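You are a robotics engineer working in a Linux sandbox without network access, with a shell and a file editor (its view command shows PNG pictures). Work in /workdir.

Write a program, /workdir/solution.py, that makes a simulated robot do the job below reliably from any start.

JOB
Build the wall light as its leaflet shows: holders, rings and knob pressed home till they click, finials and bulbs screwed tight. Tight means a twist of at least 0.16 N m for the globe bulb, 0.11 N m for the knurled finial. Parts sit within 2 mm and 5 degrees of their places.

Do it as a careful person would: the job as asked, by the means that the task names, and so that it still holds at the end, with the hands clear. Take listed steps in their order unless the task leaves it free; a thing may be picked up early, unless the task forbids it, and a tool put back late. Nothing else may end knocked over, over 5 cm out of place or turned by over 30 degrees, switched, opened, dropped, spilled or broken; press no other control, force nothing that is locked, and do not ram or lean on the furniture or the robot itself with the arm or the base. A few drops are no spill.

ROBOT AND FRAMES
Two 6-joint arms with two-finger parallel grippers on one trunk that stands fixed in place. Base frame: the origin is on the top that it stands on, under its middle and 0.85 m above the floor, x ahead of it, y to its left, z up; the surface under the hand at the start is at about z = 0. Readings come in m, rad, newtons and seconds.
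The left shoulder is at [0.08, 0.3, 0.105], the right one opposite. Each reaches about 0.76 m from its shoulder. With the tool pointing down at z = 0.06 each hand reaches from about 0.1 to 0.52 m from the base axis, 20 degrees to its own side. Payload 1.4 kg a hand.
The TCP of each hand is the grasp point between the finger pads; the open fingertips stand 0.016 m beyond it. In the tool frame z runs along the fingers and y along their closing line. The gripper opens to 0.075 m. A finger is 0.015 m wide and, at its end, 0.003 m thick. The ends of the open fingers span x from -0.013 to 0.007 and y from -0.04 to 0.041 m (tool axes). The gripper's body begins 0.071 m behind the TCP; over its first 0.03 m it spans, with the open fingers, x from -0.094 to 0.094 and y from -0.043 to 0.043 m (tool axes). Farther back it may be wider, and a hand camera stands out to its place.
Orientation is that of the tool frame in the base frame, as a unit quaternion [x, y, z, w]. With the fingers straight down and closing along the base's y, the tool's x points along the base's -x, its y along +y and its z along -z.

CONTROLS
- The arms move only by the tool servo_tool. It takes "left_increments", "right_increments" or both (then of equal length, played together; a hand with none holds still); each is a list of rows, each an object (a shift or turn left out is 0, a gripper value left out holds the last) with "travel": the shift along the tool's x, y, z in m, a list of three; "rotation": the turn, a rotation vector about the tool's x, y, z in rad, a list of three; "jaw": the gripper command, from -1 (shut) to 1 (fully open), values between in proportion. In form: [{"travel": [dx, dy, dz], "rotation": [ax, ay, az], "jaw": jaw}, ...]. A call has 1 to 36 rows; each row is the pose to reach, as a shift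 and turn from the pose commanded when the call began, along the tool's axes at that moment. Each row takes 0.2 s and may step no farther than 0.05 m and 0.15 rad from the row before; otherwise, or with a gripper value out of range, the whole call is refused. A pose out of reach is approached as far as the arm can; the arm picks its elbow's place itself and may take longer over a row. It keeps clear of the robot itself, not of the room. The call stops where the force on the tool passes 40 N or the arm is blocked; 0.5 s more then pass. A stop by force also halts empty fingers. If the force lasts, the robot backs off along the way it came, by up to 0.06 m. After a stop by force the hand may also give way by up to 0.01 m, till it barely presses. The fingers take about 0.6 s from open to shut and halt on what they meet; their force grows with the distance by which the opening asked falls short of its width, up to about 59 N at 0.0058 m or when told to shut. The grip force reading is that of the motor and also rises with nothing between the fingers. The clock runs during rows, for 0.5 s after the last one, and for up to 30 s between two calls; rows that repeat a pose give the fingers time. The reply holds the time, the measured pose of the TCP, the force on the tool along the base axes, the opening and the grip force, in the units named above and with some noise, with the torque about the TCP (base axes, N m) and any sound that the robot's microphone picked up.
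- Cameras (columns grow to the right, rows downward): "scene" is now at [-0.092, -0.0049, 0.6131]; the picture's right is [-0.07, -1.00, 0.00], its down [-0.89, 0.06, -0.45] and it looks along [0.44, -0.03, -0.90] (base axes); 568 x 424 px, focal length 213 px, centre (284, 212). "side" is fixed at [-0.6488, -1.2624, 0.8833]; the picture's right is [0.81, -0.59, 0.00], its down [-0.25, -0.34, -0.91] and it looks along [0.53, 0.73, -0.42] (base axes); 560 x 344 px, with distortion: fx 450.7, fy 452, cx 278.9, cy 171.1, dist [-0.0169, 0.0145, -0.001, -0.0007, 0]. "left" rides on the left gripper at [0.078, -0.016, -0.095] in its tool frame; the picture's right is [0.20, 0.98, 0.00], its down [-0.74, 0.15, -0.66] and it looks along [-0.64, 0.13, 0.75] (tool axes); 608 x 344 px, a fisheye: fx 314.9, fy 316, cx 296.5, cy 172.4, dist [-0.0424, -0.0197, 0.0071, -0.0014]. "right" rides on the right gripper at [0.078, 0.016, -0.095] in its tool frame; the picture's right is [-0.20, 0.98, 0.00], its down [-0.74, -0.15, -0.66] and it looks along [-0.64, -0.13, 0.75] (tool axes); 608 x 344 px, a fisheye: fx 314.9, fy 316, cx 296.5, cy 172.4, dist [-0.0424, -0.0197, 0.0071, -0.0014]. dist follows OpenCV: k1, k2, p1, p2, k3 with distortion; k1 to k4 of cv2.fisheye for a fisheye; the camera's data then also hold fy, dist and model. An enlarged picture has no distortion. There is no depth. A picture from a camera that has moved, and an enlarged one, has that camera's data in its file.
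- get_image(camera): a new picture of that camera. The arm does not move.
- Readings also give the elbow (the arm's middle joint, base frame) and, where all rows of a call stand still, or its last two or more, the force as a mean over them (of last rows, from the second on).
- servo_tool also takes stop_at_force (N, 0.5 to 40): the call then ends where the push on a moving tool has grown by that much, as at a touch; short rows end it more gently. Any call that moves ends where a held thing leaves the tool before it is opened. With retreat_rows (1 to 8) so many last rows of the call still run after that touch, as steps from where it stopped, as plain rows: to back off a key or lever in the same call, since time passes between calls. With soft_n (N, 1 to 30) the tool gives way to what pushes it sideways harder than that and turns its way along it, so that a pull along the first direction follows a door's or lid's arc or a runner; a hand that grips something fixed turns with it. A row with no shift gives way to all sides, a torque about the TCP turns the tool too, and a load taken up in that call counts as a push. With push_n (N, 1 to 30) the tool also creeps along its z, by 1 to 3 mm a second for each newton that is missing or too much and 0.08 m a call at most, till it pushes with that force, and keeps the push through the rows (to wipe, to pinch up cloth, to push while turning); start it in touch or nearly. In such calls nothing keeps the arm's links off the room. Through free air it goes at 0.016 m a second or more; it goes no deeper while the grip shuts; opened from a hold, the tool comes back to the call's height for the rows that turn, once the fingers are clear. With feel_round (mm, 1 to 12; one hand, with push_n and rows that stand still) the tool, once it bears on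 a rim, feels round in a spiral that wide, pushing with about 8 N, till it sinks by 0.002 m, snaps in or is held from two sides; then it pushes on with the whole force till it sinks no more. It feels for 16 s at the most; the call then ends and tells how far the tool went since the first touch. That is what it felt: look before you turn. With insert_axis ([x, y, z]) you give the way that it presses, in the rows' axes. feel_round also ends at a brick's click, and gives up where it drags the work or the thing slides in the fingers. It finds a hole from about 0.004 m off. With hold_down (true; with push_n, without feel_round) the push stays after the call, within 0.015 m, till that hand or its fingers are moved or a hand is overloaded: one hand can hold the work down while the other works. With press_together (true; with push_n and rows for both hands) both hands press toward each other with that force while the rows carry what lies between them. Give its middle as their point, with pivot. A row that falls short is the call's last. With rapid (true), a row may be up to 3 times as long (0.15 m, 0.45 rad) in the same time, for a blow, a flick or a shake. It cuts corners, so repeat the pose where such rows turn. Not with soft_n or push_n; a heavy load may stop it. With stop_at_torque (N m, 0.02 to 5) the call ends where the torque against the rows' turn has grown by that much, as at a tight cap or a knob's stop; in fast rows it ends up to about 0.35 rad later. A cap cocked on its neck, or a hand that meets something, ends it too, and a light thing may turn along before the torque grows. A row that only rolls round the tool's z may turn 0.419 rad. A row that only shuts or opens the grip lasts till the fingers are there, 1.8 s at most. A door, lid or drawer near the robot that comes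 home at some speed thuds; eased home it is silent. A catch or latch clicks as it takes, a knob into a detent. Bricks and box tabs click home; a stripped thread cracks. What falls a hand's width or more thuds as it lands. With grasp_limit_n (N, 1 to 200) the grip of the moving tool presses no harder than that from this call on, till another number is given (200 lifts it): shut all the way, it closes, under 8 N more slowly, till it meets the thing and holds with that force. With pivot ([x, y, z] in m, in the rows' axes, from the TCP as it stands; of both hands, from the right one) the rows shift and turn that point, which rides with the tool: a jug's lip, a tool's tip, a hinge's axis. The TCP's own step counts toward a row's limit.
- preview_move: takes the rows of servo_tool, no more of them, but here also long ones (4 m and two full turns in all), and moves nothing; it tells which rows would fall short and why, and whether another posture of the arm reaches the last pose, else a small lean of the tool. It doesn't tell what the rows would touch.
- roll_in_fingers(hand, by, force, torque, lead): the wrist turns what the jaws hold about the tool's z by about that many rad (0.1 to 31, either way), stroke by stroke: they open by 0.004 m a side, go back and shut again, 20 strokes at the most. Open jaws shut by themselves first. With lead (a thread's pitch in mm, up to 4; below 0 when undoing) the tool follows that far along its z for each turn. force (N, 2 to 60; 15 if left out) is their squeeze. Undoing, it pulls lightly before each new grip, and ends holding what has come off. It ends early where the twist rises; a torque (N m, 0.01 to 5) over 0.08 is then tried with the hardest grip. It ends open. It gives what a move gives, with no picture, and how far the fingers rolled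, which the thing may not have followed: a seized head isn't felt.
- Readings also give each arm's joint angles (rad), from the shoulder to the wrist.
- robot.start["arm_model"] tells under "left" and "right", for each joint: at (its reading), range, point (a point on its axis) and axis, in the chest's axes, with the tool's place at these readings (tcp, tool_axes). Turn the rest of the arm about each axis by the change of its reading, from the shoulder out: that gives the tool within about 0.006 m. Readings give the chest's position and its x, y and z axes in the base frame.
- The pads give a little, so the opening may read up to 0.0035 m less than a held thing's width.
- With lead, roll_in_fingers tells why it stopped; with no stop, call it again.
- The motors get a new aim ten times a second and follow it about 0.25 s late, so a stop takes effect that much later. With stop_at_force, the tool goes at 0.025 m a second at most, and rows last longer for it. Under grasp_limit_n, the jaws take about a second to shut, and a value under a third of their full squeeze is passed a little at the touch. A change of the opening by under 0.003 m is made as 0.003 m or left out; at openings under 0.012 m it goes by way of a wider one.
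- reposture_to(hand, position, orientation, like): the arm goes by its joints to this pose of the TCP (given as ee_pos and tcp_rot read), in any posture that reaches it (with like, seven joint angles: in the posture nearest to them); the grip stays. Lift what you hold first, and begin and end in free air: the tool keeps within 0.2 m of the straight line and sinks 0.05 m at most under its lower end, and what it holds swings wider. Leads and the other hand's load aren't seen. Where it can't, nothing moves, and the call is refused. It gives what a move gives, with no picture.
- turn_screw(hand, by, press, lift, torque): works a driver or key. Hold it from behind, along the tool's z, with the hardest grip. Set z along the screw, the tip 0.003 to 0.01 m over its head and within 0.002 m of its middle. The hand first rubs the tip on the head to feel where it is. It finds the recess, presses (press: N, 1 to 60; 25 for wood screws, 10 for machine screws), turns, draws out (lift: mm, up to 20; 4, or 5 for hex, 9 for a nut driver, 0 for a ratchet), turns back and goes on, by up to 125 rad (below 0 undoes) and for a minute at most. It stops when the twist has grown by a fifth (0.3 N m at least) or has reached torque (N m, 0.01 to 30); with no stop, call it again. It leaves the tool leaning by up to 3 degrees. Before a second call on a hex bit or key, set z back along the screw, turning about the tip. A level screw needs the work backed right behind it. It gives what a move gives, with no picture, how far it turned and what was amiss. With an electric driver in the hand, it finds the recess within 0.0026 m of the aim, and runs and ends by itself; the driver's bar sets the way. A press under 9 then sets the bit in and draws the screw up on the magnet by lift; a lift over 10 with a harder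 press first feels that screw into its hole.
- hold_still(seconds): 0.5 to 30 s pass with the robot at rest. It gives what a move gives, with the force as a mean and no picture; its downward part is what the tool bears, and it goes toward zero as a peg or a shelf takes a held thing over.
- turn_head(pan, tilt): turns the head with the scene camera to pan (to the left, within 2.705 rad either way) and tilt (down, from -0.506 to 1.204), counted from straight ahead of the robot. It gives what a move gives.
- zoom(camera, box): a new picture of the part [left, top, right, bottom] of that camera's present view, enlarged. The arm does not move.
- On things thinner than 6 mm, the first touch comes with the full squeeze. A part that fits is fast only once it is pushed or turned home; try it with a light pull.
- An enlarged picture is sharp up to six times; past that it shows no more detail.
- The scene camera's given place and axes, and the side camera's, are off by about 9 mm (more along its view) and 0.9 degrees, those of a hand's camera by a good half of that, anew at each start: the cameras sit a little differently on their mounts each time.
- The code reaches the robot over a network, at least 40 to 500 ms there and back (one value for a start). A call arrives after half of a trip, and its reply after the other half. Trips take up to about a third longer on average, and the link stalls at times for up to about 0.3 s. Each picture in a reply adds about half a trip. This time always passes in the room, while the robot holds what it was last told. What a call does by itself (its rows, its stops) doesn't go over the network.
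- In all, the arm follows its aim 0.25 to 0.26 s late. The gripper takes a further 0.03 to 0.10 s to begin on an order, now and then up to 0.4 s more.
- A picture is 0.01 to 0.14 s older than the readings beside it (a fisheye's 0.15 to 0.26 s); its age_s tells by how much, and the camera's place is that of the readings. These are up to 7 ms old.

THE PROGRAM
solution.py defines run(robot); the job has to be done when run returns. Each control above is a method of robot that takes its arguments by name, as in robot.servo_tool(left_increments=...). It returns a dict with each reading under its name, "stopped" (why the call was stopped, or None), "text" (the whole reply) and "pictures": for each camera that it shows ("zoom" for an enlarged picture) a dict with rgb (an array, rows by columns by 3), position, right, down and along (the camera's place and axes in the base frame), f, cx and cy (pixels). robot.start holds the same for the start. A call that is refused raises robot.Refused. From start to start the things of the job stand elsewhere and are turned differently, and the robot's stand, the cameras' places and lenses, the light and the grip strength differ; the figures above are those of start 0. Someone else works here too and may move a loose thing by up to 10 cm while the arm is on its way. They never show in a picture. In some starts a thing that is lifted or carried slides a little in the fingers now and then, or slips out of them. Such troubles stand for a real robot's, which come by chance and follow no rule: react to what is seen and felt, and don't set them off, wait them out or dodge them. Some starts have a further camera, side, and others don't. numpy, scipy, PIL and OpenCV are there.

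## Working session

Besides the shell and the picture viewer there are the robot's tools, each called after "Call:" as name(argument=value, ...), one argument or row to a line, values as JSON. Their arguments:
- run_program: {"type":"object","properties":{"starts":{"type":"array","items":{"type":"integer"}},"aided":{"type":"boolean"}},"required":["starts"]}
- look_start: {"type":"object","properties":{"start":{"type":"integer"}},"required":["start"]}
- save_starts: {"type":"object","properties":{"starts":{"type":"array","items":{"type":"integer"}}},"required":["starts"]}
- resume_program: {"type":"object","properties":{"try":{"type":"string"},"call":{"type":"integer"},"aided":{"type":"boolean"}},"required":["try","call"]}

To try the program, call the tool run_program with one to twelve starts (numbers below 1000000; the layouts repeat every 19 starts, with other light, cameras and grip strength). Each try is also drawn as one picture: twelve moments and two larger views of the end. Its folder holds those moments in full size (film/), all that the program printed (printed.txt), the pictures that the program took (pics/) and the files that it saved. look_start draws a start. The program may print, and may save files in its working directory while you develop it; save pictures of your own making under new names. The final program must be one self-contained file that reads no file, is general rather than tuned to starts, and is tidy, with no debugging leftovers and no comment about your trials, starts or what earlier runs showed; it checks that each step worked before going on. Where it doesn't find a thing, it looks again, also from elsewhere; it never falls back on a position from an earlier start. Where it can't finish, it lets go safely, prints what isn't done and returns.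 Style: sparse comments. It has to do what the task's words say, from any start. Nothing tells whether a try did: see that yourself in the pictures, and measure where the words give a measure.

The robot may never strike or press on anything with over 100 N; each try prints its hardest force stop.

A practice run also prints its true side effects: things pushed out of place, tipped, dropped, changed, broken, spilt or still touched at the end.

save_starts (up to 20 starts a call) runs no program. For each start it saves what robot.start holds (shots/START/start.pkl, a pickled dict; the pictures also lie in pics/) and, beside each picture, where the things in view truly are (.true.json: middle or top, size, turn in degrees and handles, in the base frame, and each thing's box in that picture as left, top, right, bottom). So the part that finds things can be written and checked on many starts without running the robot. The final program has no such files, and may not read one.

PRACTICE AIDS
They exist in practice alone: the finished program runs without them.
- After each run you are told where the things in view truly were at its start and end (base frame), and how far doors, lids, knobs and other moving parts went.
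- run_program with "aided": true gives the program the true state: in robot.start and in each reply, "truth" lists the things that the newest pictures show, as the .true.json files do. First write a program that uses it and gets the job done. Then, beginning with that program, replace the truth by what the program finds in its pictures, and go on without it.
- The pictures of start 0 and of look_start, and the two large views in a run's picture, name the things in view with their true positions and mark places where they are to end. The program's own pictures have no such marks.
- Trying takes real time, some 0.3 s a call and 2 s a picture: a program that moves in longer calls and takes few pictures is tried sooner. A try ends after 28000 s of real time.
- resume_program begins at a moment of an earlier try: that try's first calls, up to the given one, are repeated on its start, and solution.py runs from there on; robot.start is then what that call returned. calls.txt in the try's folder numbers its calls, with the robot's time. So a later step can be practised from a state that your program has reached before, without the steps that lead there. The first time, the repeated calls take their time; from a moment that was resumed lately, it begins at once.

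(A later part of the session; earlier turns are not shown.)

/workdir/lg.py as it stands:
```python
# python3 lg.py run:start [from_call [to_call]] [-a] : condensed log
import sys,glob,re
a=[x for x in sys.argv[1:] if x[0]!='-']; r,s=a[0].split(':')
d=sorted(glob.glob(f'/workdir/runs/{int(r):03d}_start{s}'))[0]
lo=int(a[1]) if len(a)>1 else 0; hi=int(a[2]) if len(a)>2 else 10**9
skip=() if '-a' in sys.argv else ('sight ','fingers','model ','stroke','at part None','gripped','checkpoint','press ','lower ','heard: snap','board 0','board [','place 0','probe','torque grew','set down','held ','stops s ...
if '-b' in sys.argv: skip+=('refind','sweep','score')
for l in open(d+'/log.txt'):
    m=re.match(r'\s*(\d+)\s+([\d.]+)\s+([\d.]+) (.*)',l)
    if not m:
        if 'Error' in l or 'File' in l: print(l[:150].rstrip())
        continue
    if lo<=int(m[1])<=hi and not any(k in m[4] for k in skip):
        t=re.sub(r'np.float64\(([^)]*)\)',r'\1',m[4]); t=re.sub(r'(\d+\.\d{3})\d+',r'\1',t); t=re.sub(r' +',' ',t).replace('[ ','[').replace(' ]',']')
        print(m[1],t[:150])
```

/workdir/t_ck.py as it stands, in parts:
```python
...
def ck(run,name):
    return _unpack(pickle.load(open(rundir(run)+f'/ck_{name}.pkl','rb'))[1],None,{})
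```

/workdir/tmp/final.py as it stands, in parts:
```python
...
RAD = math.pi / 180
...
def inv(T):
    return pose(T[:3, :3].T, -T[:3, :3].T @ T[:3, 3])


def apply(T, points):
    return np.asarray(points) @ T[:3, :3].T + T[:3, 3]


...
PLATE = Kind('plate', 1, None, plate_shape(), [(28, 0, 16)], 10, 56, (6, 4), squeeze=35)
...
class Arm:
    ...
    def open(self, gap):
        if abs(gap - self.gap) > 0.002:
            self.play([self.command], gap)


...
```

```bash
cd /workdir && python3 lg.py 45:111 79 560 | grep -v "axis \[" | cut -c1-200
```

```text
81 plan holder left cost 2.17 [73.91 640.97 16.07] lean 54 0.44 0.041 0.63 0.041 [220. 551.98 30.5] 0.001
83 refind holder [1.0, 1.0] [-0.17 0.45 0.38] [-0.95 -0.32 0.] True
85 refind holder [0.99] [-0.77 1. 0.02] [-0.95 -0.32 0.01] False
97 release 0.037 0.036
98 plan holder left direct cost 0.01 [222.6 554.79 30.5] lean 0 0.01 0.041 0.00 0.041 [351.37 384.06 47.7] 0.001
100 refind holder [0.97] [-0.94 -1.43 2.3] [0. -0. 1.] True
109 LOST holder 0.000 [349.04 387.83 90.9]
111 fallen 0.53 [331. 326. 46.] [0.04 -1. -0.03]; 0.66 [332. 290. 47.] [-0.12 -0.95 0.27]; 0.56 [345. 372. 48.] [-0.38 -0.77 0.51]; 0.43 [341. 367. 54.] [
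111 plan holder left direct cost 1.95 [345.09 371.53 47.85] lean -6 1.52 0.041 0.05 0.041 [351.37 384.06 47.7] 0.001
113 refind holder [0.84, 0.88] [-0.46 -0.53 -0.51] [-0.38 -0.77 0.51] True
115 refind holder [0.46] [0.78 -2.01 1.68] [-0.36 -0.81 0.46] True
135 straighten [3.9 -0.1 3.2] [0.03 -0.06 0.03]
137 straighten [3.5 -0.2 1.9] [0.07 -0.05 0.03]
139 straighten [4.4 -1.1 2.8] [0.04 0. 0.04]
141 straighten [4. 0.1 2.3] [0.03 -0.03 0.07]
142 release 0.037 0.037
144 DONE holder (-0.08, 0.013) True
144 plan holder right cost 2.84 [331.86 289.81 46.72] lean -36 1.20 0.041 0.42 0.041 [140. 111.98 25.5] 0.001
148 refind holder [0.36] [3.11 0.79 -3.01] [-0.09 -0.95 0.3] False
148 plan holder left cost 2.18 [94.35 477.12 15.59] lean 60 0.31 0.041 0.76 0.041 [220. 551.98 30.5] 0.001
153 refind holder [None] None None None
156 plan holder left cost 2.35 [21. 521.96 14.36] lean 60 0.48 0.041 0.76 0.041 [220. 551.98 30.5] 0.001
158 refind holder [1.0, 1.0] [-1.47 -0.5 1.8] [-0.49 0.87 0.01] True
160 refind holder [1.0] [0.58 -0.61 0.36] [-0.49 0.87 0.] False
166 LOST holder 0.000 [13.42 533.18 54.]
168 plan holder left cost 3.89 [49.9 566.87 15.83] lean 84 0.05 0.041 0.20 0.041 [220. 551.98 17.5] 0.001
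170 refind holder [1.0, 1.0] [0.25 -0.1 0.08] [-0.43 0.9 0.01] True
172 refind holder [1.0] [-0.03 -1.21 0.23] [-0.43 0.9 0.01] False
182 release 0.037 0.037
183 plan holder left cost 2.38 [219.68 552.3 17.5] lean -48 0.53 0.041 0.58 0.041 [240. 411.98 25.5] 0.001
185 refind holder [1.0, 1.0] [-0.58 -1.83 2.4] [0.38 -0.93 -0.] True
187 refind holder [0.99] [1.81 0.29 -0.18] [0.38 -0.93 -0.] True
196 LOST holder 0.000 [251.38 481.13 85.9]
198 plan holder left cost 2.40 [241.29 485.51 21.87] lean 60 0.52 0.041 0.76 0.041 [220. 551.98 30.5] 0.001
200 refind holder [0.93, 0.93] [0.35 0.92 0.02] [0.31 -0.95 0.07] True
200 plan holder left cost 2.54 [241.64 486.43 21.89] lean -42 0.66 0.041 0.50 0.041 [220. 551.98 30.5] 0.001
202 refind holder [0.97] [0.52 -0.51 -0.47] [0.31 -0.95 0.07] True
214 release 0.037 0.037
215 plan holder left direct cost 0.01 [219.91 553.53 30.5] lean 0 0.01 0.041 0.00 0.041 [353.02 304.08 47.7] 0.001
217 refind holder [0.93] [0.19 -0.2 2.] [0.01 -0. 1.] True
234 release 0.037 0.036
236 DONE holder (0.0, 0.013) True
236 plan holder left cost 4.26 [125.64 549.08 15.55] lean 90 0.07 0.067 0.14 0.067 [180. 571.98 17.5] 0.001
238 refind holder [1.0, 1.0] [-0.12 1.22 0.02] [0.9 0.43 -0.] True
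240 refind holder [1.0] [0.05 -0.1 0.] [0.9 0.43 -0.] False
250 release 0.063 0.062
251 plan holder left cost 2.25 [180.18 573.04 17.5] lean -48 0.40 0.041 0.61 0.041 [180. 571.98 30.5] 0.001
253 refind holder [0.01] [1.98 1.19 0.33] [-0.45 -0.89 0.01] True
255 plan holder left cost 2.27 [62.01 609.96 14.08] lean -42 0.56 0.041 0.48 0.041 [180. 571.98 30.5] 0.001
257 refind holder [0.92, 0.92] [1.1 1.28 1.81] [-0.34 -0.94 0.] True
260 refind holder [0.95] [-0.39 0.25 1.12] [-0.34 -0.94 -0.] True
273 release 0.037 0.036
274 plan holder left direct cost 0.00 [180.9 572.47 30.5] lean 0 0.00 0.041 0.00 0.041 [356.18 223.94 47.7] 0.001
276 refind holder [0.03] [-5.52 4.55 0.25] [0. -0. 1.] True
278 plan holder left cost 2.58 [150.76 582.3 16.53] lean 60 0.40 0.041 0.75 0.041 [180. 571.98 30.5] 0.001
280 refind holder [0.91, 0.92] [-0.41 0.94 -1.01] [-0.98 0.2 0.01] True
280 plan holder left cost 4.22 [150.34 583.25 15.52] lean 90 0.02 0.067 0.15 0.067 [180. 571.98 17.5] 0.001
282 refind holder [1.0] [0.02 0.1 -0.28] [-0.98 0.2 0.01] False
296 release 0.063 0.062
297 plan holder left cost 2.27 [179.55 572.75 17.5] lean -48 0.40 0.041 0.61 0.041 [180. 571.98 30.5] 0.001
299 refind holder [0.05] [-5.6 2.83 -0.47] [0.01 -1. -0.01] True
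301 plan holder left cost 2.29 [67.76 615.32 14.59] lean -42 0.71 0.041 0.48 0.041 [180. 571.98 30.5] 0.001
303 refind holder [0.92, 0.92] [1.33 -0.42 1.59] [-0.36 -0.93 -0.] True
306 refind holder [0.95] [-0.44 0.66 0.62] [-0.36 -0.93 -0.01] True
319 release 0.037 0.036
320 plan holder left direct cost 0.02 [180.21 573.02 30.5] lean 0 0.02 0.041 0.00 0.041 [356.18 223.94 47.7] 0.001
322 refind holder [0.04] [-6.85 0.09 -0.81] [-0. 0. 1.] True
324 plan holder left cost 2.85 [148. 594.6 16.44] lean -54 0.71 0.041 0.72 0.041 [180. 571.98 30.5] 0.001
326 refind holder [0.93, 0.92] [-0.35 1.17 -0.8] [-0.91 0.42 0.02] True
328 refind holder [0.97] [-0.52 -1.25 -0.27] [-0.91 0.42 0.01] True
340 release 0.037 0.036
341 plan holder left direct cost 0.03 [181. 571.68 30.5] lean 0 0.03 0.041 0.00 0.041 [356.18 223.94 47.7] 0.001
343 refind holder [0.0] [1.84 -1.38 -0.1] [-0. 0. -1.] True
345 plan holder left cost 2.68 [147.68 586.45 16.7] lean 60 0.48 0.041 0.76 0.041 [220. 531.98 30.5] 0.001
347 refind holder [0.91, 0.93] [0.81 0.24 -1.23] [-0.99 0.11 0.] True
347 plan holder left cost 4.55 [148.5 586.69 15.47] lean 90 0.35 0.067 0.15 0.067 [180. 571.98 17.5] 0.001
349 refind holder [1.0] [0.01 0.55 -0.41] [-0.99 0.11 0.01] False
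362 release 0.063 0.062
363 plan holder left cost 2.28 [179.73 573.99 17.5] lean -48 0.40 0.041 0.58 0.041 [240. 411.98 25.5] 0.001
365 refind holder [0.01] [4.83 -0.97 0.18] [-0.34 -0.94 0.01] True
367 plan holder left cost 2.16 [88.7 605.07 15.18] lean -42 0.56 0.041 0.48 0.041 [180. 571.98 30.5] 0.001
369 refind holder [0.92, 0.92] [0.92 0.37 0.54] [-0.35 -0.94 -0.] True
372 refind holder [0.94] [-0.2 0.5 1.37] [-0.35 -0.94 -0.01] True
384 release 0.037 0.037
385 plan holder left direct cost 0.05 [180.45 572.48 30.5] lean 0 0.04 0.041 0.00 0.041 [356.18 223.94 47.7] 0.001
387 refind holder [0.09, 0.39] [-16.35 9.46 -15.38] [0.95 -0.3 -0.02] False
389 plan holder left cost 4.25 [150.13 586.92 16.79] lean -90 0.54 0.041 0.00 0.041 [180. 571.98 17.5] 0.001
391 refind holder [1.0, 1.0] [-0.85 0.67 -1.35] [-0.95 0.3 0.01] True
393 refind holder [0.93] [-0.31 -0.5 -0.28] [-0.95 0.3 0.01] True
404 release 0.037 0.037
405 plan holder left cost 2.28 [180.22 573.39 17.5] lean -48 0.40 0.041 0.58 0.041 [240. 411.98 25.5] 0.001
407 refind holder [0.95, 0.93] [-7.56 -0.31 -2.] [-0.02 -1. 0.] True
407 plan holder left cost 2.45 [172.65 573.08 15.5] lean -48 0.43 0.041 0.60 0.041 [220. 531.98 30.5] 0.001
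409 refind holder [0.98] [0.31 0.14 0.24] [-0.01 -1. -0.01] True
422 release 0.037 0.037
423 plan holder left direct cost 0.01 [220.5 531.16 30.5] lean 0 0.01 0.041 0.00 0.041 [356.18 223.94 47.7] 0.001
425 refind holder [0.96] [0.33 -1.08 2.14] [0.01 -0. 1.] True
448 release 0.037 0.036
450 DONE holder (0.08, 0.013) True
450 plan plate left direct cost 0.87 [397.45 593.41 12.51] lean 12 0.30 0.066 0.36 0.066 [354.25 303.98 36.] 0.001
452 refind plate [0.95] [-4.35 -1.59 -1.33] [0. 0. 1.] True
474 hover [0.62 0.5 35.11 1.1 1.61 -4.64]
476 wiggle [32.8 26.8] [0.94 -0.88 31.86] [-0.4 -0.3 0.9]
478 wiggle [33.36 26.8] [0.65 -1.07 32.04] [1.6 0.6 2.]
480 wiggle [33.54 26.8] [0.55 -0.89 31.86] [0.2 0. 1.7]
482 wiggle [33.36 26.8] [1.09 -0.98 31.76] [0.8 0.7 1.3]
483 wiggle [31.76 33.8] [1.54 -0.89 34.26] [1.8 1.1 -0.2]
495 hover [-0.29 0.05 35.72 3.27 -0.09 1.31]
497 wiggle [32.8 26.8] [-0.25 0.26 26.49] [-2.3 0.5 -2.3]
498 wiggle [26.8 16.] [0.92 0.6 16.21] [-0.7 -0.2 0.3]
503 wiggle [16. -3.] [-0.35 0.47 0.04] [4.2 -0.3 4.5]
505 release 0.068 0.067
507 DONE plate (0.0, 0.013) True
507 plan finial left direct cost 0.12 [343.07 546.51 29.57] lean 0 0.01 0.034 0.11 0.028 [353.26 343.81 69.] 0.001
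509 refind finial [0.8] [-5.16 -0.2 -0.25] [0.01 -0. 1.] True
522 sweep -0.6 0.6
```

```bash
cd /workdir && cat t_ck.py; cat dev_tail.py; cat ex/full.py; grep -n "def tray_guess" -A22 src/c_parts.py; grep -n "def tray_shape" -A14 src/c_parts.py; grep -n "^TRAYS" -A3 src/c_parts.py
```

```text
exec(open('/workdir/dv.py').read())
_src=open('/workdir/dev_tail.py').read()
import types
class _Robot: pass
_KINDS = {k.name: k for k in (PLATE, *ROUND_KINDS)}
_CLASSES = {c.__name__: c for c in list(globals().values()) if isinstance(c, type) and c.__module__ == Arm.__module__}
exec(_src[_src.index('def _unpack'):_src.index('def checkpoint')])
def ck(run,name):
    return _unpack(pickle.load(open(rundir(run)+f'/ck_{name}.pkl','rb'))[1],None,{})


# ---- development harness (not part of the final program)
import pickle, time, os, traceback, sys
np.set_printoptions(precision=2, suppress=True, linewidth=220)
_LOG = open('log.txt', 'w')
class _State: calls = 0; t = 0.0; views = 0; truth = None; cpu = time.process_time()
def log(*a): print('%4d %6.1f %5.1f' % (_State.calls, _State.t, time.process_time() - _State.cpu), *a, file=_LOG, flush=True)
_PLAIN = ('time_s', 'left_', 'right_', 'chest ', 'head pan', 'left joints allow', 'right joints allow')
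class _Robot:
    def __init__(s, robot): s._r = robot; s.start = robot.start; s.Refused = robot.Refused
    def __getattr__(s, name):
        f = getattr(s._r, name)
        def call(**k):
            _State.calls += 1
            r = f(**k)
            _State.t = r.get('time_s', _State.t); _State.last = r
            if r.get('truth'): _State.truth = r['truth']
            extra = [l[:300] for l in r.get('text', '').splitlines() if 'stops so far' not in l and 'every row is in' not in l and name not in ('zoom', 'get_image') and not l.startswith(_PLAIN)]
            if r.get('stopped') or extra: log('   *', name, r.get('stopped'), extra)
            return r
        return call
def _record(cls):
    plain = cls.look
    def look(self, *a, **k):
        v = plain(self, *a, **k); v.cam = getattr(self, 'name', 'scene'); v.n = _State.views; v.call = _State.calls
        v.truth = _State.last.get('truth'); v.opening = getattr(self, 'opening', None); v.eye = getattr(self, 'eye', None)
        _State.views += 1; _flush(); _PENDING.append(v)
        return v
    cls.look = look
_PENDING = []
def _flush():
    while _PENDING:
        v = _PENDING.pop(); d = {k: x for k, x in vars(v).items() if k != 'layers'}
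        d['rgb'] = cv2.imencode('.png', v.rgb)[1]; d['blocked'] = cv2.imencode('.png', v.blocked)[1]
        pickle.dump(d, open('view%03d.pkl' % v.n, 'wb'))
_record(Arm); _record(Bench)
_KINDS = {k.name: k for k in (PLATE, *ROUND_KINDS)}
_CLASSES = {c.__name__: c for c in list(globals().values()) if isinstance(c, type) and c.__module__ == Arm.__module__}
def _pack(o, memo):
    if id(o) in memo: return memo[id(o)]
    if isinstance(o, Kind): return ('#kind', o.name)
    if isinstance(o, _Robot): return ('#robot',)
    if isinstance(o, (View, Fit)) or type(o).__name__ == 'generator': return None
    if type(o).__name__ in _CLASSES:
        d = memo[id(o)] = {'#class': type(o).__name__}
        d.update({k: _pack(v, memo) for k, v in vars(o).items() if k != 'stances'}); return d
    if isinstance(o, (list, tuple)): return type(o)(_pack(v, memo) for v in o)
    if isinstance(o, dict): return {k: _pack(v, memo) for k, v in o.items() if k not in ('rgb', 'truth')}
    return o
def _unpack(o, robot, memo):
    if id(o) in memo: return memo[id(o)]
    if isinstance(o, tuple) and o and isinstance(o[0], str) and o[0][0] == '#': return robot if o[0] == '#robot' else _KINDS[o[1]]
    if isinstance(o, dict) and '#class' in o:
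        name = o['#class']; cls = _CLASSES.get('Job', _CLASSES[name]) if name in ('Surveyor', 'Handler', 'Job') else _CLASSES[name]
        x = memo[id(o)] = object.__new__(cls)
        vars(x).update({k: _unpack(v, robot, memo) for k, v in o.items() if k != '#class'}); return x
    if isinstance(o, (list, tuple)): return type(o)(_unpack(v, robot, memo) for v in o)
    if isinstance(o, dict): return {k: _unpack(v, robot, memo) for k, v in o.items()}
    return o
def checkpoint(job, name):
    _flush(); pickle.dump((_State.calls, _pack(job, {})), open('ck_%s.pkl' % name, 'wb')); log('== checkpoint', name, 'call', _State.calls)
def restore(robot, path):
    _State.calls, data = pickle.load(open(path, 'rb')); job = _unpack(data, robot, {}); _State.last = robot.start
    _State.views = 500; job.__class__ = Job
    for a in job.arms: a.refused = getattr(a, 'refused', []); a.clicked = False; a.adopt(a.x)
    job.busy = getattr(job, 'busy', job.arms[0])
    for k, v in dict(least=0.001, lost=None, search=None, stances={}).items(): vars(job).setdefault(k, v)
    for t in job.bench.things:
        for k, v in dict(strikes=0, turned=0.0, askew=False).items(): vars(t).setdefault(k, v)
    return job
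def show_things(bench):
    for t in sorted(bench.things, key=lambda t: t.kind.name):
        log('   ', t.kind.name, (t.centre * 1e3).round(1), 'axis', t.T[:3, 2].round(2), 'score %.2f sharp %.0f' % (t.score, t.sharpness), 'fitted' * t.fitted)
def run(robot):
    cv2.setNumThreads(1)
    robot = _Robot(robot)
    try:
        develop(robot)
    except Exception:
        log(traceback.format_exc()); print(traceback.format_exc()[-600:])
    finally:
        _flush(); log('end')
def go_on(job):
    try:
        if not job.bench.surveyed:
            job.survey(); show_things(job.bench); checkpoint(job, 'survey')
        for step in STEPS:
            for k, at in enumerate(step.places):
                if not any(t.fitted and t.kind is step.kind and abs(t.place[0, 3] - at[0]) < 0.01 for t in job.bench.things):
                    job.fit(step, at); checkpoint(job, step.kind.name + str(k))
    except Trouble as e:
        log('TROUBLE', e); print(e); show_things(job.bench)
    left = job.finish(); print('left:', left); log('left:', left)
    job.bench.look(job.bench.board[:3, 3] + (0, 0, 0.05), 0.15)
def develop(robot):
    go_on(Job(robot))
301:def tray_guess(view, half, near):
302-    a, b = half
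303-    patches = [(0, 1, 0, 0, a, b), (1, -1, 0, 0, a, b)] + [
304-        (c, w, *p) for c, w in ((0, -0.2), (1, 0.1)) for s in (-1, 1)
305-        for p in ((s * (a + 0.012), 0, 0.01, b), (0, s * (b + 0.012), a, 0.01))]
306-    return plan_match(view, (view.tint('green'), view.tint('wood')), 0.006, patches, np.arange(-24, 25, 3) * RAD, 1, near)[0]
307-
308-
309-def tray_shape(half):
310-    return Shape().oblong(*half, 0.007, vec(-1.6, 1.3, 0), trim=0.005)
311-
312-
313-def plate_guesses(view, near):
314-    channels = ~(view.tint('wood') | view.tint('green')) | view.tint('white'), view.tint('black') | view.tint('green')
315-    patches = [(0, 1, 0, 0, 0.118, 0.026), (0, -0.3, 0, 0.046, 0.12, 0.008), (0, -0.3, 0, -0.046, 0.12, 0.008),
316-               (1, -1, 0, 0, 0.118, 0.026)] + [(1, 0.4, x, 0, 0.009, 0.009) for x in (-0.08, 0, 0.08)]
317-    return plan_match(view, channels, 0.02, patches, np.arange(0, 180, 5) * RAD, 3, near)
309:def tray_shape(half):
310-    return Shape().oblong(*half, 0.007, vec(-1.6, 1.3, 0), trim=0.005)
311-
312-
313-def plate_guesses(view, near):
314-    channels = ~(view.tint('wood') | view.tint('green')) | view.tint('white'), view.tint('black') | view.tint('green')
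315-    patches = [(0, 1, 0, 0, 0.118, 0.026), (0, -0.3, 0, 0.046, 0.12, 0.008), (0, -0.3, 0, -0.046, 0.12, 0.008),
316-               (1, -1, 0, 0, 0.118, 0.026)] + [(1, 0.4, x, 0, 0.009, 0.009) for x in (-0.08, 0, 0.08)]
317-    return plan_match(view, channels, 0.02, patches, np.arange(0, 180, 5) * RAD, 3, near)
142:TRAYS = [(mm(125, 135), mm((29, -40, 2, 9), (29, 40, 2, 9))), (mm(125, 125), mm(*[(79, y, 12, 16) for y in (-84, 0, 84)]))]
143-
144-
145-def share(view, tint, points):
```

```bash
cd /workdir && cat > t_tr.py <<'EOF'
exec(open('t_ck.py').read())
import glob
for d in sorted(glob.glob('runs/04[2345]_*')):
    r=f"{int(d[5:8])}:{d.split('start')[1]}"
    try: j=ck(r,'survey')
    except Exception as e: print(r,e); continue
    b=j.bench
    pl=[t for t in b.things if t.kind is PLATE][0]
    s=''
    for T,h,_ in b.trays: s+=' (%4.0f %4.0f %4.0f)'%(T[0,3]*1e3,T[1,3]*1e3,math.atan2(T[1,0],T[0,0])/RAD)
    print('%-7s L%-2d'%(r,int(r.split(':')[1])%19),s,' plate in tray',(apply(inv(b.trays[0][0]),pl.centre)[:2]*1e3).round())
EOF
python3 t_tr.py
```

```text
42:70   L13  ( 330  493   -1) ( 317 -105   -0)  plate in tray [82. -2.]
42:71   L14  ( 322  501    0) ( 322  -73    3)  plate in tray [85. -4.]
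42:72   L15  ( 308  331    0) ( 317 -229    3)  plate in tray [93. 10.]
42:73   L16  ( 324  595    1) ( 319   -1    0)  plate in tray [83. -0.]
42:74   L17  ( 325  391    1) ( 330 -205    1)  plate in tray [91. -2.]
42:75   L18  ( 321  596    0) ( 314   21   -2)  plate in tray [83. -1.]
42:76   L0   ( 316  274   -0) ( 312 -307   -1)  plate in tray [92. 12.]
42:77   L1   ( 337  573   -1) ( 317  -23   -1)  plate in tray [83.  0.]
42:78   L2   ( 323  392   -1) ( 308 -206   -1)  plate in tray [90. -3.]
42:79   L3   ( 318  580   -0) ( 307  -17   -0)  plate in tray [83. -1.]
42:80   L4   ( 329  602    0) ( 325   -2    1)  plate in tray [85. -1.]
42:81   L5   ( 323  488    0) ( 317 -109    0)  plate in tray [83. -3.]
43:40   L2   ( 302  392    0) ( 304 -200    0)  plate in tray [91. -0.]
43:43   L5   ( 319  490    1) ( 321 -107    1)  plate in tray [83. -2.]
43:82   L6   ( 330  589   -0) ( 316  -14   -1)  plate in tray [87. -0.]
43:83   L7   ( 328  609   -0) ( 320   23   -2)  plate in tray [83. -2.]
43:84   L8   ( 330  595   -0) ( 317   -1   -0)  plate in tray [84. -1.]
43:85   L9   ( 348  484   -1) ( 327 -113   -1)  plate in tray [81. -3.]
43:86   L10  ( 320  593    1) ( 317   -4    0)  plate in tray [84. -1.]
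43:87   L11  ( 320  493    0) ( 313 -110    0)  plate in tray [82. -4.]
43:88   L12  ( 320  586    0) ( 313  -11    0)  plate in tray [82. -2.]
43:90   L14  ( 333  499   -0) ( 329  -68    2)  plate in tray [82. -3.]
43:92   L16  ( 331  585   -1) ( 312  -11   -1)  plate in tray [82. -1.]
43:93   L17  ( 312  397    1) ( 322 -198    1)  plate in tray [89. -4.]
44:106  L11  ( 324  503    1) ( 325  -95    1)  plate in tray [80. -4.]
44:109  L14  ( 314  503    1) ( 322  -64    4)  plate in tray [84. -3.]
44:38   L0   ( 304  292    0) ( 308 -303    0)  plate in tray [91. -2.]
44:39   L1   ( 326  600   -0) ( 316    3   -0)  plate in tray [83. -1.]
44:41   L3   ( 315  599    1) ( 313    1    1)  plate in tray [83. -1.]
44:42   L4   ( 317  591    1) ( 316  -13    1)  plate in tray [85. -0.]
44:46   L8   ( 312  591    0) ( 305   -5    0)  plate in tray [82. -2.]
44:47   L9   ( 328  494   -0) ( 318 -104   -0)  plate in tray [83. -4.]
44:89   L13  ( 336  494   -0) ( 324 -104   -0)  plate in tray [83. -2.]
44:91   L15  ( 320  351   -0) ( 316 -230    2)  plate in tray [84. -6.]
44:94   L18  ( 304  603    1) ( 308   28   -1)  plate in tray [83. -1.]
44:97   L2   ( 312  386   -1) ( 302 -210   -1)  plate in tray [92.  1.]
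45:100  L5   ( 325  500    1) ( 321  -98    1)  plate in tray [82. -2.]
45:103  L8   ( 318  583   -0) ( 309  -12   -0)  plate in tray [84. -1.]
45:104  L9   ( 335  489   -1) ( 316 -108   -1)  plate in tray [82. -5.]
45:105  L10  ( 322  600    0) ( 314    4   -0)  plate in tray [84. -1.]
45:107  L12  ( 338  595    0) ( 331   -2    0)  plate in tray [82. -1.]
45:108  L13  ( 325  488   -0) ( 311 -116   -0)  plate in tray [80. -4.]
45:110  L15  ( 314  321    1) ( 327 -238    3)  plate in tray [94. 12.]
45:111  L16  ( 257  596   -2) ( 311   -3    0)  plate in tray [141.   3.]
45:112  L17  ( 322  384   -1) ( 310 -212   -1)  plate in tray [90. -2.]
45:123  L9   ( 331  485   -0) ( 319 -111   -1)  plate in tray [85. -2.]
45:44   L6   ( 323  592   -0) ( 312  -13   -0)  plate in tray [86. -2.]
45:45   L7   ( 331  586   -0) ( 320    1   -2)  plate in tray [84. -1.]
```

```bash
cd /workdir && cat t_v2.py | head -30; cat dv.py | head -60; python3 t_v2.py 45:111 0 8 3 0.75
```

```text
exec(open('/workdir/dv.py').read())
d=rundir(sys.argv[1]); lo,hi=int(sys.argv[2]),int(sys.argv[3])
cols=int(sys.argv[4]) if len(sys.argv)>4 else 4; k=float(sys.argv[5]) if len(sys.argv)>5 else .5
ims=[]
for f in sorted(glob.glob(d+'/view*.pkl')):
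    x=pickle.load(open(f,'rb'))
    if lo<=x['call']<=hi: ims.append(shown(vload(d,x['n']),k))
tile(ims,'/workdir/tmp/a.png',cols); print(len(ims))
# offline helpers
import glob,pickle,sys,os,time
for _f in sorted(glob.glob('/workdir/src/[a-z]_*.py')): exec(open(_f).read())
from PIL import Image
np.set_printoptions(precision=4,suppress=True,linewidth=200)
def recs(d,tag=None):
    out=[pickle.load(open(f,'rb')) for f in sorted(glob.glob(d+'/rec*.pkl'))]
    return [p for p in out if tag is None or p['tag']==tag]
def draw(view,shape,C,k=2,img=None,col=(0,255,255)):
    im=cv2.resize(view.rgb,None,fx=k,fy=k,interpolation=cv2.INTER_CUBIC) if img is None else img
    for u in Trace(view,shape,C).uv: cv2.circle(im,tuple(np.round(((u+.5)*k-.5)*8).astype(int)),7,col,-1,cv2.LINE_AA,3)
    return im
def tile(ims,out,cols=2):
    h=max(i.shape[0] for i in ims);w=max(i.shape[1] for i in ims)
    M=np.zeros((h*((len(ims)+cols-1)//cols),w*cols,3),np.uint8)
    for k,i in enumerate(ims): M[k//cols*h:k//cols*h+i.shape[0],k%cols*w:k%cols*w+i.shape[1]]=i
    Image.fromarray(M).save(out)
def gn(view,shape,C,sched=(10,6,4,3,2,2),prior=None):
    for reach in sched:
        tr=Trace(view,shape,C); o,g=tr.search(reach); J=tr.slopes(C); w0=np.clip(g/0.1,0,1)*(g>0.03); d=np.zeros(6)
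        for it in range(4):
            w=w0/(1+((o-J@d)/(reach*0.35))**2)
            d=np.linalg.solve(J.T@(J*w[:,None])+np.diag([1e3]*3+[30]*3),J.T@(w*o))
        C=C@twist(d)
    return C,np.mean((np.abs(o-J@d)<1)&(g>0.03))
import json
def truth_of(s):
    th={}
    for f in glob.glob(f'/workdir/shots/{s%19}/pics/*.true.json'):
        for t in json.load(open(f))['things']: th[(t['name'],tuple(t['centre']))]=t
    return list(th.values())
def log(*a): pass
def vload(d,n):
    x=pickle.load(open(f'{d}/view{n:03d}.pkl','rb')); v=object.__new__(View); vars(v).update(x); v.layers={}
    v.rgb=cv2.imdecode(x['rgb'],-1); v.blocked=cv2.imdecode(x['blocked'],-1); return v
def vall(d): return [vload(d,int(f[-7:-4])) for f in sorted(glob.glob(d+'/view*.pkl'))]
def shown(v,k=1.0):
    im=v.rgb.copy(); im[v.blocked>0]=im[v.blocked>0]*.6+np.array((100,0,0))
    cv2.putText(im,'%d %s c%d'%(v.n,v.cam,v.call),(4,20),0,.7,(255,255,0),2)
    return cv2.resize(im,None,fx=k,fy=k,interpolation=cv2.INTER_AREA)
def rundir(a):
    a=str(a); return a if '/' in a else sorted(glob.glob(f'/workdir/runs/{int(a.split(":")[0]):03d}_*'+(f'start{a.split(":")[1]}' if ':' in a else '')))[0]
def marks(view,shape,C,cover=None,k=1.5):
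    im=cv2.resize(view.rgb,None,fx=k,fy=k,interpolation=cv2.INTER_CUBIC); tr=Trace(view,shape,C,cover); o,g=tr.search(2)
    for u,ok in zip(tr.uv,(abs(o)<1.2)&(g>.05)): cv2.circle(im,tuple(np.round(((u+.5)*k-.5)*8).astype(int)),11,(0,255,0) if ok else (255,0,255),-1,cv2.LINE_AA,3)
    return im
4
```

View /workdir/tmp/a.png

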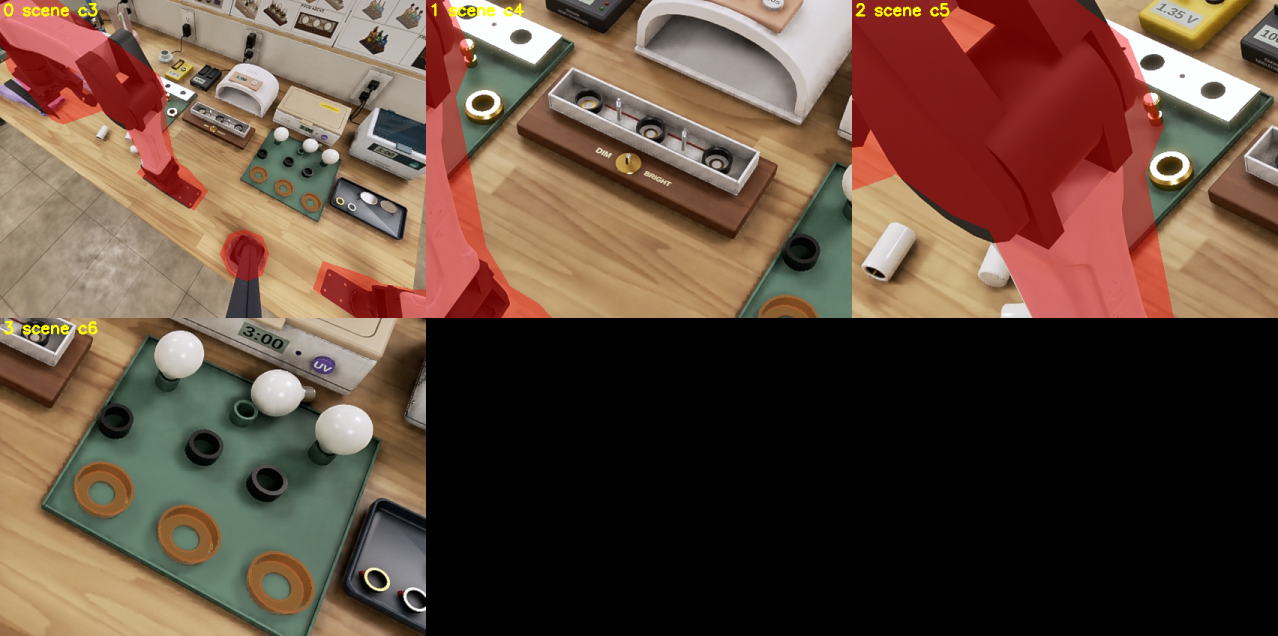

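```bash
cd /workdir && python3 lg.py 45:110 825 | grep -v "axis \[" | cut -c1-190 | tail -42; echo; python3 lg.py 45:100 150 240 | grep -v "axis \[" | cut -c1-190 | head -40; echo; grep -n "plan bulb\|DONE bulb" runs/045_start44/log.txt | cut -c1-200
```

```text
827 release 0.052 0.052
829 DONE bulb (0.08, 0.013) True
829 plan knob left direct cost 1.23 [175.99 316.49 8.49] lean 0 0.51 0.038 0.58 0.038 [307.84 13.81 32.] 0.001
832  * preview_move None ["left hand would fall short: row 10, 11, 12 (row 10: the arm would meet the robot's body; short by 0.011 m and 0.017 rad; no cle
832 plan knob left direct cost 1.28 [175.99 316.49 8.49] lean 0 0.56 0.038 0.58 0.038 [307.84 13.81 32.] 0.001
833  * preview_move None ["left hand would fall short: row 24, 25, 26, 27 (row 24: the arm would meet the robot's body; short by 0.026 m and 5.079 rad; no
833 plan knob left direct cost 1.54 [175.99 316.49 8.49] lean -6 0.55 0.038 0.58 0.038 [307.84 13.81 32.] 0.001
834  * preview_move None ["left hand would fall short: row 24, 25, 26, 27 (row 24: the arm would meet the robot's body; short by 0.025 m and 4.992 rad; no
834 plan knob left direct cost 1.67 [175.99 316.49 8.49] lean -12 0.51 0.038 0.65 0.038 [307.84 13.81 32.] 0.001
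835  * preview_move None ["left hand would fall short: row 11, 12 (row 11: the arm would meet the robot's body; short by 0.021 m and 0.0 rad; another post
835 plan knob left direct cost 2.02 [175.99 316.49 8.49] lean -18 0.61 0.038 0.79 0.038 [307.84 13.81 32.] 0.001
836  * preview_move None ["left hand would fall short: row 25, 26, 27 (row 25: the arm would meet the robot's body; short by 0.034 m and 5.48 rad; no clea
836 plan knob left direct cost 2.06 [175.99 316.49 8.49] lean 6 0.56 0.038 1.09 0.038 [307.84 13.81 32.] 0.001
837  * preview_move None ["left hand would fall short: row 24, 25, 26 (row 24: the arm would meet the robot's body; short by 0.012 m and 5.829 rad; no cle
837 plan knob left cost 2.53 [175.99 316.49 8.49] lean 12 0.57 0.038 0.04 0.038 [360. 237.2 14.5] 0.001
838  * preview_move None ["left hand would fall short: row 11, 12, 13 (row 11: the arm would meet the robot's body; short by 0.012 m and 0.035 rad; no cle
838 plan knob left cost 2.57 [175.99 316.49 8.49] lean 12 0.61 0.038 0.04 0.038 [360. 237.2 14.5] 0.001
839  * preview_move None ["left hand would fall short: row 24, 25, 26 (row 24: the arm would meet the robot's body; short by 0.013 m and 5.794 rad; no cle
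839 plan knob left cost 2.70 [175.99 316.49 8.49] lean 18 0.69 0.038 0.08 0.038 [360. 237.2 14.5] 0.001
840  * preview_move None ["left hand would fall short: row 12, 13, 14 (row 12: the arm would meet the robot's body; short by 0.015 m and 0.035 rad; no cle
840 plan knob left cost 2.80 [175.99 316.49 8.49] lean 18 0.78 0.038 0.08 0.038 [360. 237.2 14.5] 0.001
841  * preview_move None ["left hand would fall short: row 24, 25, 26 (row 24: the arm would meet the robot's body; short by 0.014 m and 5.742 rad; no cle
841 plan knob left cost 3.27 [175.99 316.49 8.49] lean -24 1.12 0.038 0.21 0.038 [360. 237.2 14.5] 0.001
844 refind knob [0.72, 0.72, 0.74] [1.22 0.05 1.62] [0.01 0. 1.] True
856 release 0.033 0.033
857 plan knob left direct cost 0.59 [359.84 237.42 14.5] lean 0 0.01 0.038 0.58 0.038 [307.84 13.81 32.] 0.001
859 refind knob [0.93] [-0.32 -0.43 0.95] [0. -0. 1.] True
885 release 0.033 0.034
887 place None None False
890 DONE knob (0.0, -0.033) True
891 left: []
892 end

162 release 0.037 0.037
164 DONE holder (0.0, 0.013) True
164 plan holder left cost 2.63 [128.14 395.75 15.25] lean 54 0.75 0.031 0.62 0.041 [240. 76.97 25.5] 0.001
167 refind holder [1.0, 1.0] [-1.69 -1.72 0.33] [-0.19 0.98 0.] False
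168  * preview_move None ["left hand would fall short: row 12, 13, 14 (row 12: the arm would meet the robot's body; short by 0.016 m and 0.052 rad; no cle
168 plan holder left cost 2.92 [126.45 394.03 15.58] lean 60 0.75 0.035 0.75 0.041 [240. 76.97 25.5] 0.001
169  * preview_move None ["left hand would fall short: row 13, 14, 15 (row 13: the arm would meet the robot's body; short by 0.004 m and 0.105 rad; no cle
169 plan holder left cost 4.42 [126.45 394.03 15.58] lean 60 2.25 0.030 0.75 0.041 [240. 76.97 25.5] 0.001
170  * preview_move None ["left hand would fall short: row 14, 15 (row 14: the arm would meet the robot's body; short by 0.017 m and 0.0 rad; no clear pos
170 plan holder left cost 4.55 [126.45 394.03 15.58] lean 90 0.62 0.035 0.19 0.041 [160. 556.97 12.5] 0.001
171  * preview_move None ["left hand would fall short: row 12, 13, 14 (row 12: the arm would meet the robot's body; short by 0.009 m and 0.105 rad; no cle
171 plan holder left cost 4.57 [126.45 394.03 15.58] lean 72 0.66 0.035 0.26 0.041 [240. 76.97 12.5] 0.001
172  * preview_move None ["left hand would fall short: row 12, 13, 14 (row 12: the arm would meet the robot's body; short by 0.011 m and 0.035 rad; no cle
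172 plan holder left cost 4.92 [126.45 394.03 15.58] lean -96 1.14 0.035 0.01 0.041 [240. 76.97 12.5] 0.001
173  * preview_move None ["left hand would fall short: row 15, 16, 17 (row 15: the arm would meet the robot's body; short by 0.015 m and 0.052 rad; no cle
173 plan holder left cost 4.95 [126.45 394.03 15.58] lean 90 0.72 0.067 0.14 0.067 [240. 76.97 12.5] 0.001
176 refind holder [1.0] [0.49 0.38 -0.19] [-0.19 0.98 0.] False
189 release 0.063 0.063
190 plan holder left cost 2.26 [242.38 75.17 12.5] lean -42 0.55 0.041 0.48 0.041 [240. 76.97 25.5] 0.001
192 refind holder [0.91, 0.91] [-1.15 0.27 0.97] [-0.62 0.78 0.01] True
195 refind holder [0.87] [0.05 -0.44 1.43] [-0.62 0.79 -0.] True
209 release 0.037 0.036
210 plan holder left direct cost 0.01 [240.22 78.43 25.5] lean 0 0.00 0.041 0.01 0.041 [350.05 126.18 47.7] 0.001
212 refind holder [0.86] [-1.31 -1.71 0.61] [0. -0. 1.] True
234 release 0.037 0.037
236 DONE holder (0.08, 0.013) True
236 plan plate left direct cost 0.79 [406.31 498.46 13.46] lean 6 0.38 0.066 0.31 0.066 [359.26 206.17 36.] 0.001
238 refind plate [0.87] [0.03 -0.8 -0.43] [0. 0. 1.] True

443: 852 2023.4 132.0 plan bulb left  cost 2.89 [400.45 107.68  31.95] lean -90 0.19 0.064 0.17 0.064 [240.    62.26  28.98] 0.001
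451: 872 2074.6 133.8 plan bulb left direct cost 1.33 [239.34  62.35  28.98] lean 30 0.51 0.064 0.30 0.064 [205.14 294.36 105.  ] 0.001
494:1008 2364.5 137.3 DONE bulb (-0.08, 0.013) True
496:1008 2364.5 144.3 plan bulb right  cost 3.74 [422.93  12.68  30.49] lean -84 0.50 0.064 0.17 0.064 [240.     2.26  29.02] 0.001
500:1018 2399.2 153.0 plan bulb right  cost 4.28 [424.48 -86.38  30.8 ] lean 78 0.91 0.058 0.08 0.064 [240.     2.26  29.04] 0.001
502:1020 2411.9 154.3 plan bulb left direct cost 2.77 [424.47 -90.09  29.77] lean 42 1.26 0.058 0.47 0.064 [285.67 305.53 105.  ] 0.001
504:1024 2427.5 162.8 plan bulb right  cost 4.61 [423.99 -93.7   27.36] lean 72 1.11 0.054 0.07 0.064 [240.     2.26  29.04] 0.001
505:1026 2444.3 173.5 plan bulb right  cost 4.63 [423.34  13.67  30.17] lean -66 0.65 0.064 0.03 0.064 [240.     2.26  29.02] 0.001
513:1047 2498.0 175.5 plan bulb left direct cost 1.59 [240.36   3.02  29.02] lean 30 0.52 0.064 0.24 0.064 [285.67 305.53 105.  ] 0.001
535:1100 2654.3 178.8 DONE bulb (0.0, 0.013) True
537:1100 2654.3 184.2 plan bulb right  cost 4.59 [423.99 -93.7   27.36] lean 72 1.11 0.054 0.16 0.064 [240.     2.26  29.02] 0.001
538:1102 2666.0 193.1 plan bulb left  cost 4.70 [423.99 -93.7   27.36] lean 72 1.25 0.054 0.05 0.064 [240.    62.26  28.95] 0.001
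546:1124 2717.4 195.6 plan bulb left direct cost 1.31 [239.66  62.02  28.95] lean 36 0.35 0.064 0.34 0.064 [364.84 316.74 105.  ] 0.001
574:1198 2900.0 198.8 DONE bulb (0.08, 0.013) True
```

```bash
cd /workdir && ls ex | tr '\n' ' '; cat ex/p1.py | head -30; grep -ln "preview_move" ex/*.py; cat src/a_geom.py | sed -n 1,200p
```

```text
b1.py b2.py f1.py f2.py f3.py f4.py full.py guard.py guard2.py guard3.py h1.py h2.py h3.py p1.py p2.py p3.py p4.py phys.py phys2.py r1.py survey.py sv.py txt.py def develop(robot):
    job = restore(robot, '/workdir/runs/034_start50/ck_holder2.pkl')
    step, at = STEPS[1], SEATS[1]
    place = shift(*at, step.height)
    arm = job.advance(job.bench.loose(PLATE), job.bench.board @ place, step.rise, step.lean)
    for dx, dy, dyaw in [(0,0,0),(1,0,0),(-1,0,0),(0,1,0),(0,-1,0),(0,0,10),(0,0,-10),(1,1,10),(-1,-1,10),(0,2,0),(2,0,0),(0,0,20),(0,0,0)]:
        job.carry(arm, job.bench.board @ place, step.rise)
        board = job.aim(arm, at)
        target = board @ place @ shift(dx * MM, dy * MM) @ spin(dyaw * MM)
        ok = job.lower(arm, step, target, 0.0012) is not None
        log('RESULT', dx, dy, dyaw, ok); print(dx, dy, dyaw, ok)
        if ok:
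            job.sight_held(arm)
            job.draw_off(arm, step, target)
ex/guard.py
ex/guard2.py
ex/guard3.py
ex/txt.py
"""Builds the three-lamp wall light of the leaflet with a two-armed robot."""
import collections
import contextlib
import copy
import functools
import itertools
import math
import cv2
import numpy as np
from scipy.spatial.transform import Rotation

EX, EY, EZ = np.eye(3)
RAD = math.pi / 180


# ---------------------------------------------------------------- geometry

def vec(*v):
    return np.array(v, float)


def norm(v):
    return math.sqrt(float(np.dot(v, v)))


def unit(v):
    return np.asarray(v, float) / (norm(v) + 1e-12)


def cross(a, b):
    return np.array([a[1] * b[2] - a[2] * b[1], a[2] * b[0] - a[0] * b[2], a[0] * b[1] - a[1] * b[0]])


def rot(v):
    return cv2.Rodrigues(np.asarray(v, float))[0]


def rotvec(R):
    return Rotation.from_matrix(R[:3, :3]).as_rotvec()


def pose(R=None, p=None):
    T = np.eye(4)
    if R is not None:
        T[:3, :3] = R
    if p is not None:
        T[:3, 3] = p
    return T


def shift(x=0.0, y=0.0, z=0.0):
    return pose(p=(x, y, z))


def spin(angle):
    return pose(rot(EZ * angle))


def inv(T):
    return pose(T[:3, :3].T, -T[:3, :3].T @ T[:3, 3])


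def apply(T, points):
    return np.asarray(points) @ T[:3, :3].T + T[:3, 3]


def twist(v):
    return pose(rot(v[3:]), v[:3])


def untwist(T):
    return np.r_[T[:3, 3], rotvec(T)]


def rot_of(A, B):
    """The turn from A to B, in A's axes."""
    return cv2.Rodrigues(A[:3, :3].T @ B[:3, :3])[0].ravel()


def adjoint(T):
    """Takes a twist in the frame T to the frame that T is given in."""
    R = T[:3, :3]
    return np.block([[R, np.cross(T[:3, 3], R.T).T], [np.zeros((3, 3)), R]])


def between(a, b):
    """The shortest rotation that takes direction a to direction b."""
    axis = cross(a, b)
    return rot(unit(axis) * math.atan2(norm(axis), np.dot(a, b)))


def angle_of(a, b):
    return math.atan2(norm(cross(a, b)), np.dot(a, b))


def wrap(angle, period=2 * math.pi):
    return (angle + period / 2) % period - period / 2


def heading(angle):
    return vec(math.cos(angle), math.sin(angle), 0)


def along_axis(axis, p):
    """A frame at p whose z is the given axis."""
    axis = unit(axis)
    x = unit(cross(EY if abs(axis[1]) < 0.9 else EX, axis))
    return pose(np.c_[x, cross(axis, x), axis], p)


def blend(A, B, s):
    return pose(A[:3, :3] @ rot(s * rotvec(A[:3, :3].T @ B[:3, :3])), A[:3, 3] + s * (B[:3, 3] - A[:3, 3]))


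# -------------------------------------------------------------- kinematics

class Chain:
    """One arm: waist, three pitch joints, a sideways wrist joint and the roll."""
    UPPER, FORE, FORE_RISE, WRIST, TOOL, CRANK, OFFSET = 0.264, 0.245, 0.06, 0.074, 0.1663, 0.044, 0.02

    def __init__(self, model, chest):
        used = [0, 1, 3, 4, 5, 6]
        self.base = vec(*model['point'][0][:2], model['point'][1][2]) + chest
        self.side = -model['axis'][0][2]
        self.low, self.high = np.array(model['range'])[used].T
        self.used = used

    def frames(self, q):
        """Shoulder, elbow, the two wrist points and the tool's pose."""
        out, lateral = heading(-self.side * q[0]), heading(math.pi / 2 - self.side * q[0])
        link = lambda a: out * math.sin(a) + EZ * math.cos(a)
        shoulder = self.base + out * self.OFFSET
        elbow = shoulder + self.UPPER * link(q[1])
        wrist = elbow + self.FORE * link(q[1] + q[2]) + self.FORE_RISE * link(q[1] + q[2] - math.pi / 2)
        pitch = q[1] + q[2] + q[3]
        centre = wrist + self.WRIST * link(pitch)
        swing, roll = self.side * (q[4] - math.pi / 2), -self.side * q[5]
        z = link(pitch) * math.cos(swing) + lateral * math.sin(swing)
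        x0 = link(pitch + math.pi / 2)
        x = x0 * math.cos(roll) + cross(z, x0) * math.sin(roll)
        return shoulder, elbow, wrist, centre, pose(np.c_[x, cross(z, x), z], centre + self.TOOL * z + self.CRANK * x)

    def fk(self, q):
        return self.frames(q)[4]

    def ik(self, T):
        x, z = T[:3, 0], T[:3, 2]
        w = T[:3, 3] - self.TOOL * z - self.CRANK * x - self.base
        azimuth = math.atan2(w[1], w[0])
        out, lateral = heading(azimuth), heading(azimuth + math.pi / 2)
        swing = math.asin(max(-1, min(1, z @ lateral)))
        pitch = math.atan2(z @ out, z[2]) % (2 * math.pi)
        r = math.hypot(w[0], w[1]) - self.OFFSET - self.WRIST * math.sin(pitch)
        h = w[2] - self.WRIST * math.cos(pitch)
        fore, reach = math.hypot(self.FORE, self.FORE_RISE), math.hypot(r, h)
        c = (reach ** 2 - self.UPPER ** 2 - fore ** 2) / (2 * self.UPPER * fore)
        if abs(c) > 1:
            return None
        bend = math.acos(c)
        q1 = math.atan2(r, h) - math.atan2(fore * math.sin(bend), self.UPPER + fore * c)
        q2 = bend + math.atan2(self.FORE_RISE, self.FORE)
        x0 = out * math.cos(pitch) - EZ * math.sin(pitch)
        roll = math.atan2(x @ cross(z, x0), x @ x0)
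        return vec(-self.side * azimuth, q1, q2, pitch - q1 - q2, self.side * swing + math.pi / 2, -self.side * roll)

    def axes(self, q):
        """A point on each joint's axis, the axes, and the tool's pose."""
        shoulder, elbow, wrist, centre, T = self.frames(q)
        lateral = heading(math.pi / 2 - self.side * q[0])
        axes = [-self.side * EZ, lateral, lateral, lateral, self.side * cross(centre - wrist, lateral) / self.WRIST,
                -self.side * T[:3, 2]]
        return np.array([self.base, shoulder, elbow, wrist, centre, centre]), np.array(axes), T

    def jacobian(self, q):
        """Shift of the TCP and turn of the tool, in the base's axes, for each joint."""
        points, axes, T = self.axes(q)
        return np.c_[np.cross(axes, T[:3, 3] - points), axes].T

    def weight(self, q):
        """Roughly the torque of gravity on each joint."""
        a, b, pitch = q[1], q[1] + q[2], q[1] + q[2] + q[3]
        swing, roll, up, out = self.side * (q[4] - math.pi / 2), -self.side * q[5], math.cos(pitch), math.sin(pitch)
        upper, fore, wrist = self.UPPER * math.sin(a), self.FORE * math.sin(b) - self.FORE_RISE * math.cos(b), self.WRIST * out
        hand = 0.8 * (self.TOOL - 0.11)
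        fourth = hand * out * math.cos(swing) + 1.175 * wrist
        third = fourth + 2.05 * fore
        return 9.8 * vec(0, third + 3.15 * upper, third, fourth, self.side * hand * up * math.sin(swing), 0)

    def margin(self, q):
        return -1.0 if q is None else min((q - self.low).min(), (self.high - q).min())


def tool_pose(p, yaw, lean=0.0):
    """Fingers down, the camera looking along yaw; lean tips the fingers that way."""
    return pose(rot(EZ * yaw) @ rot(EY * (math.pi - lean)), p)
```

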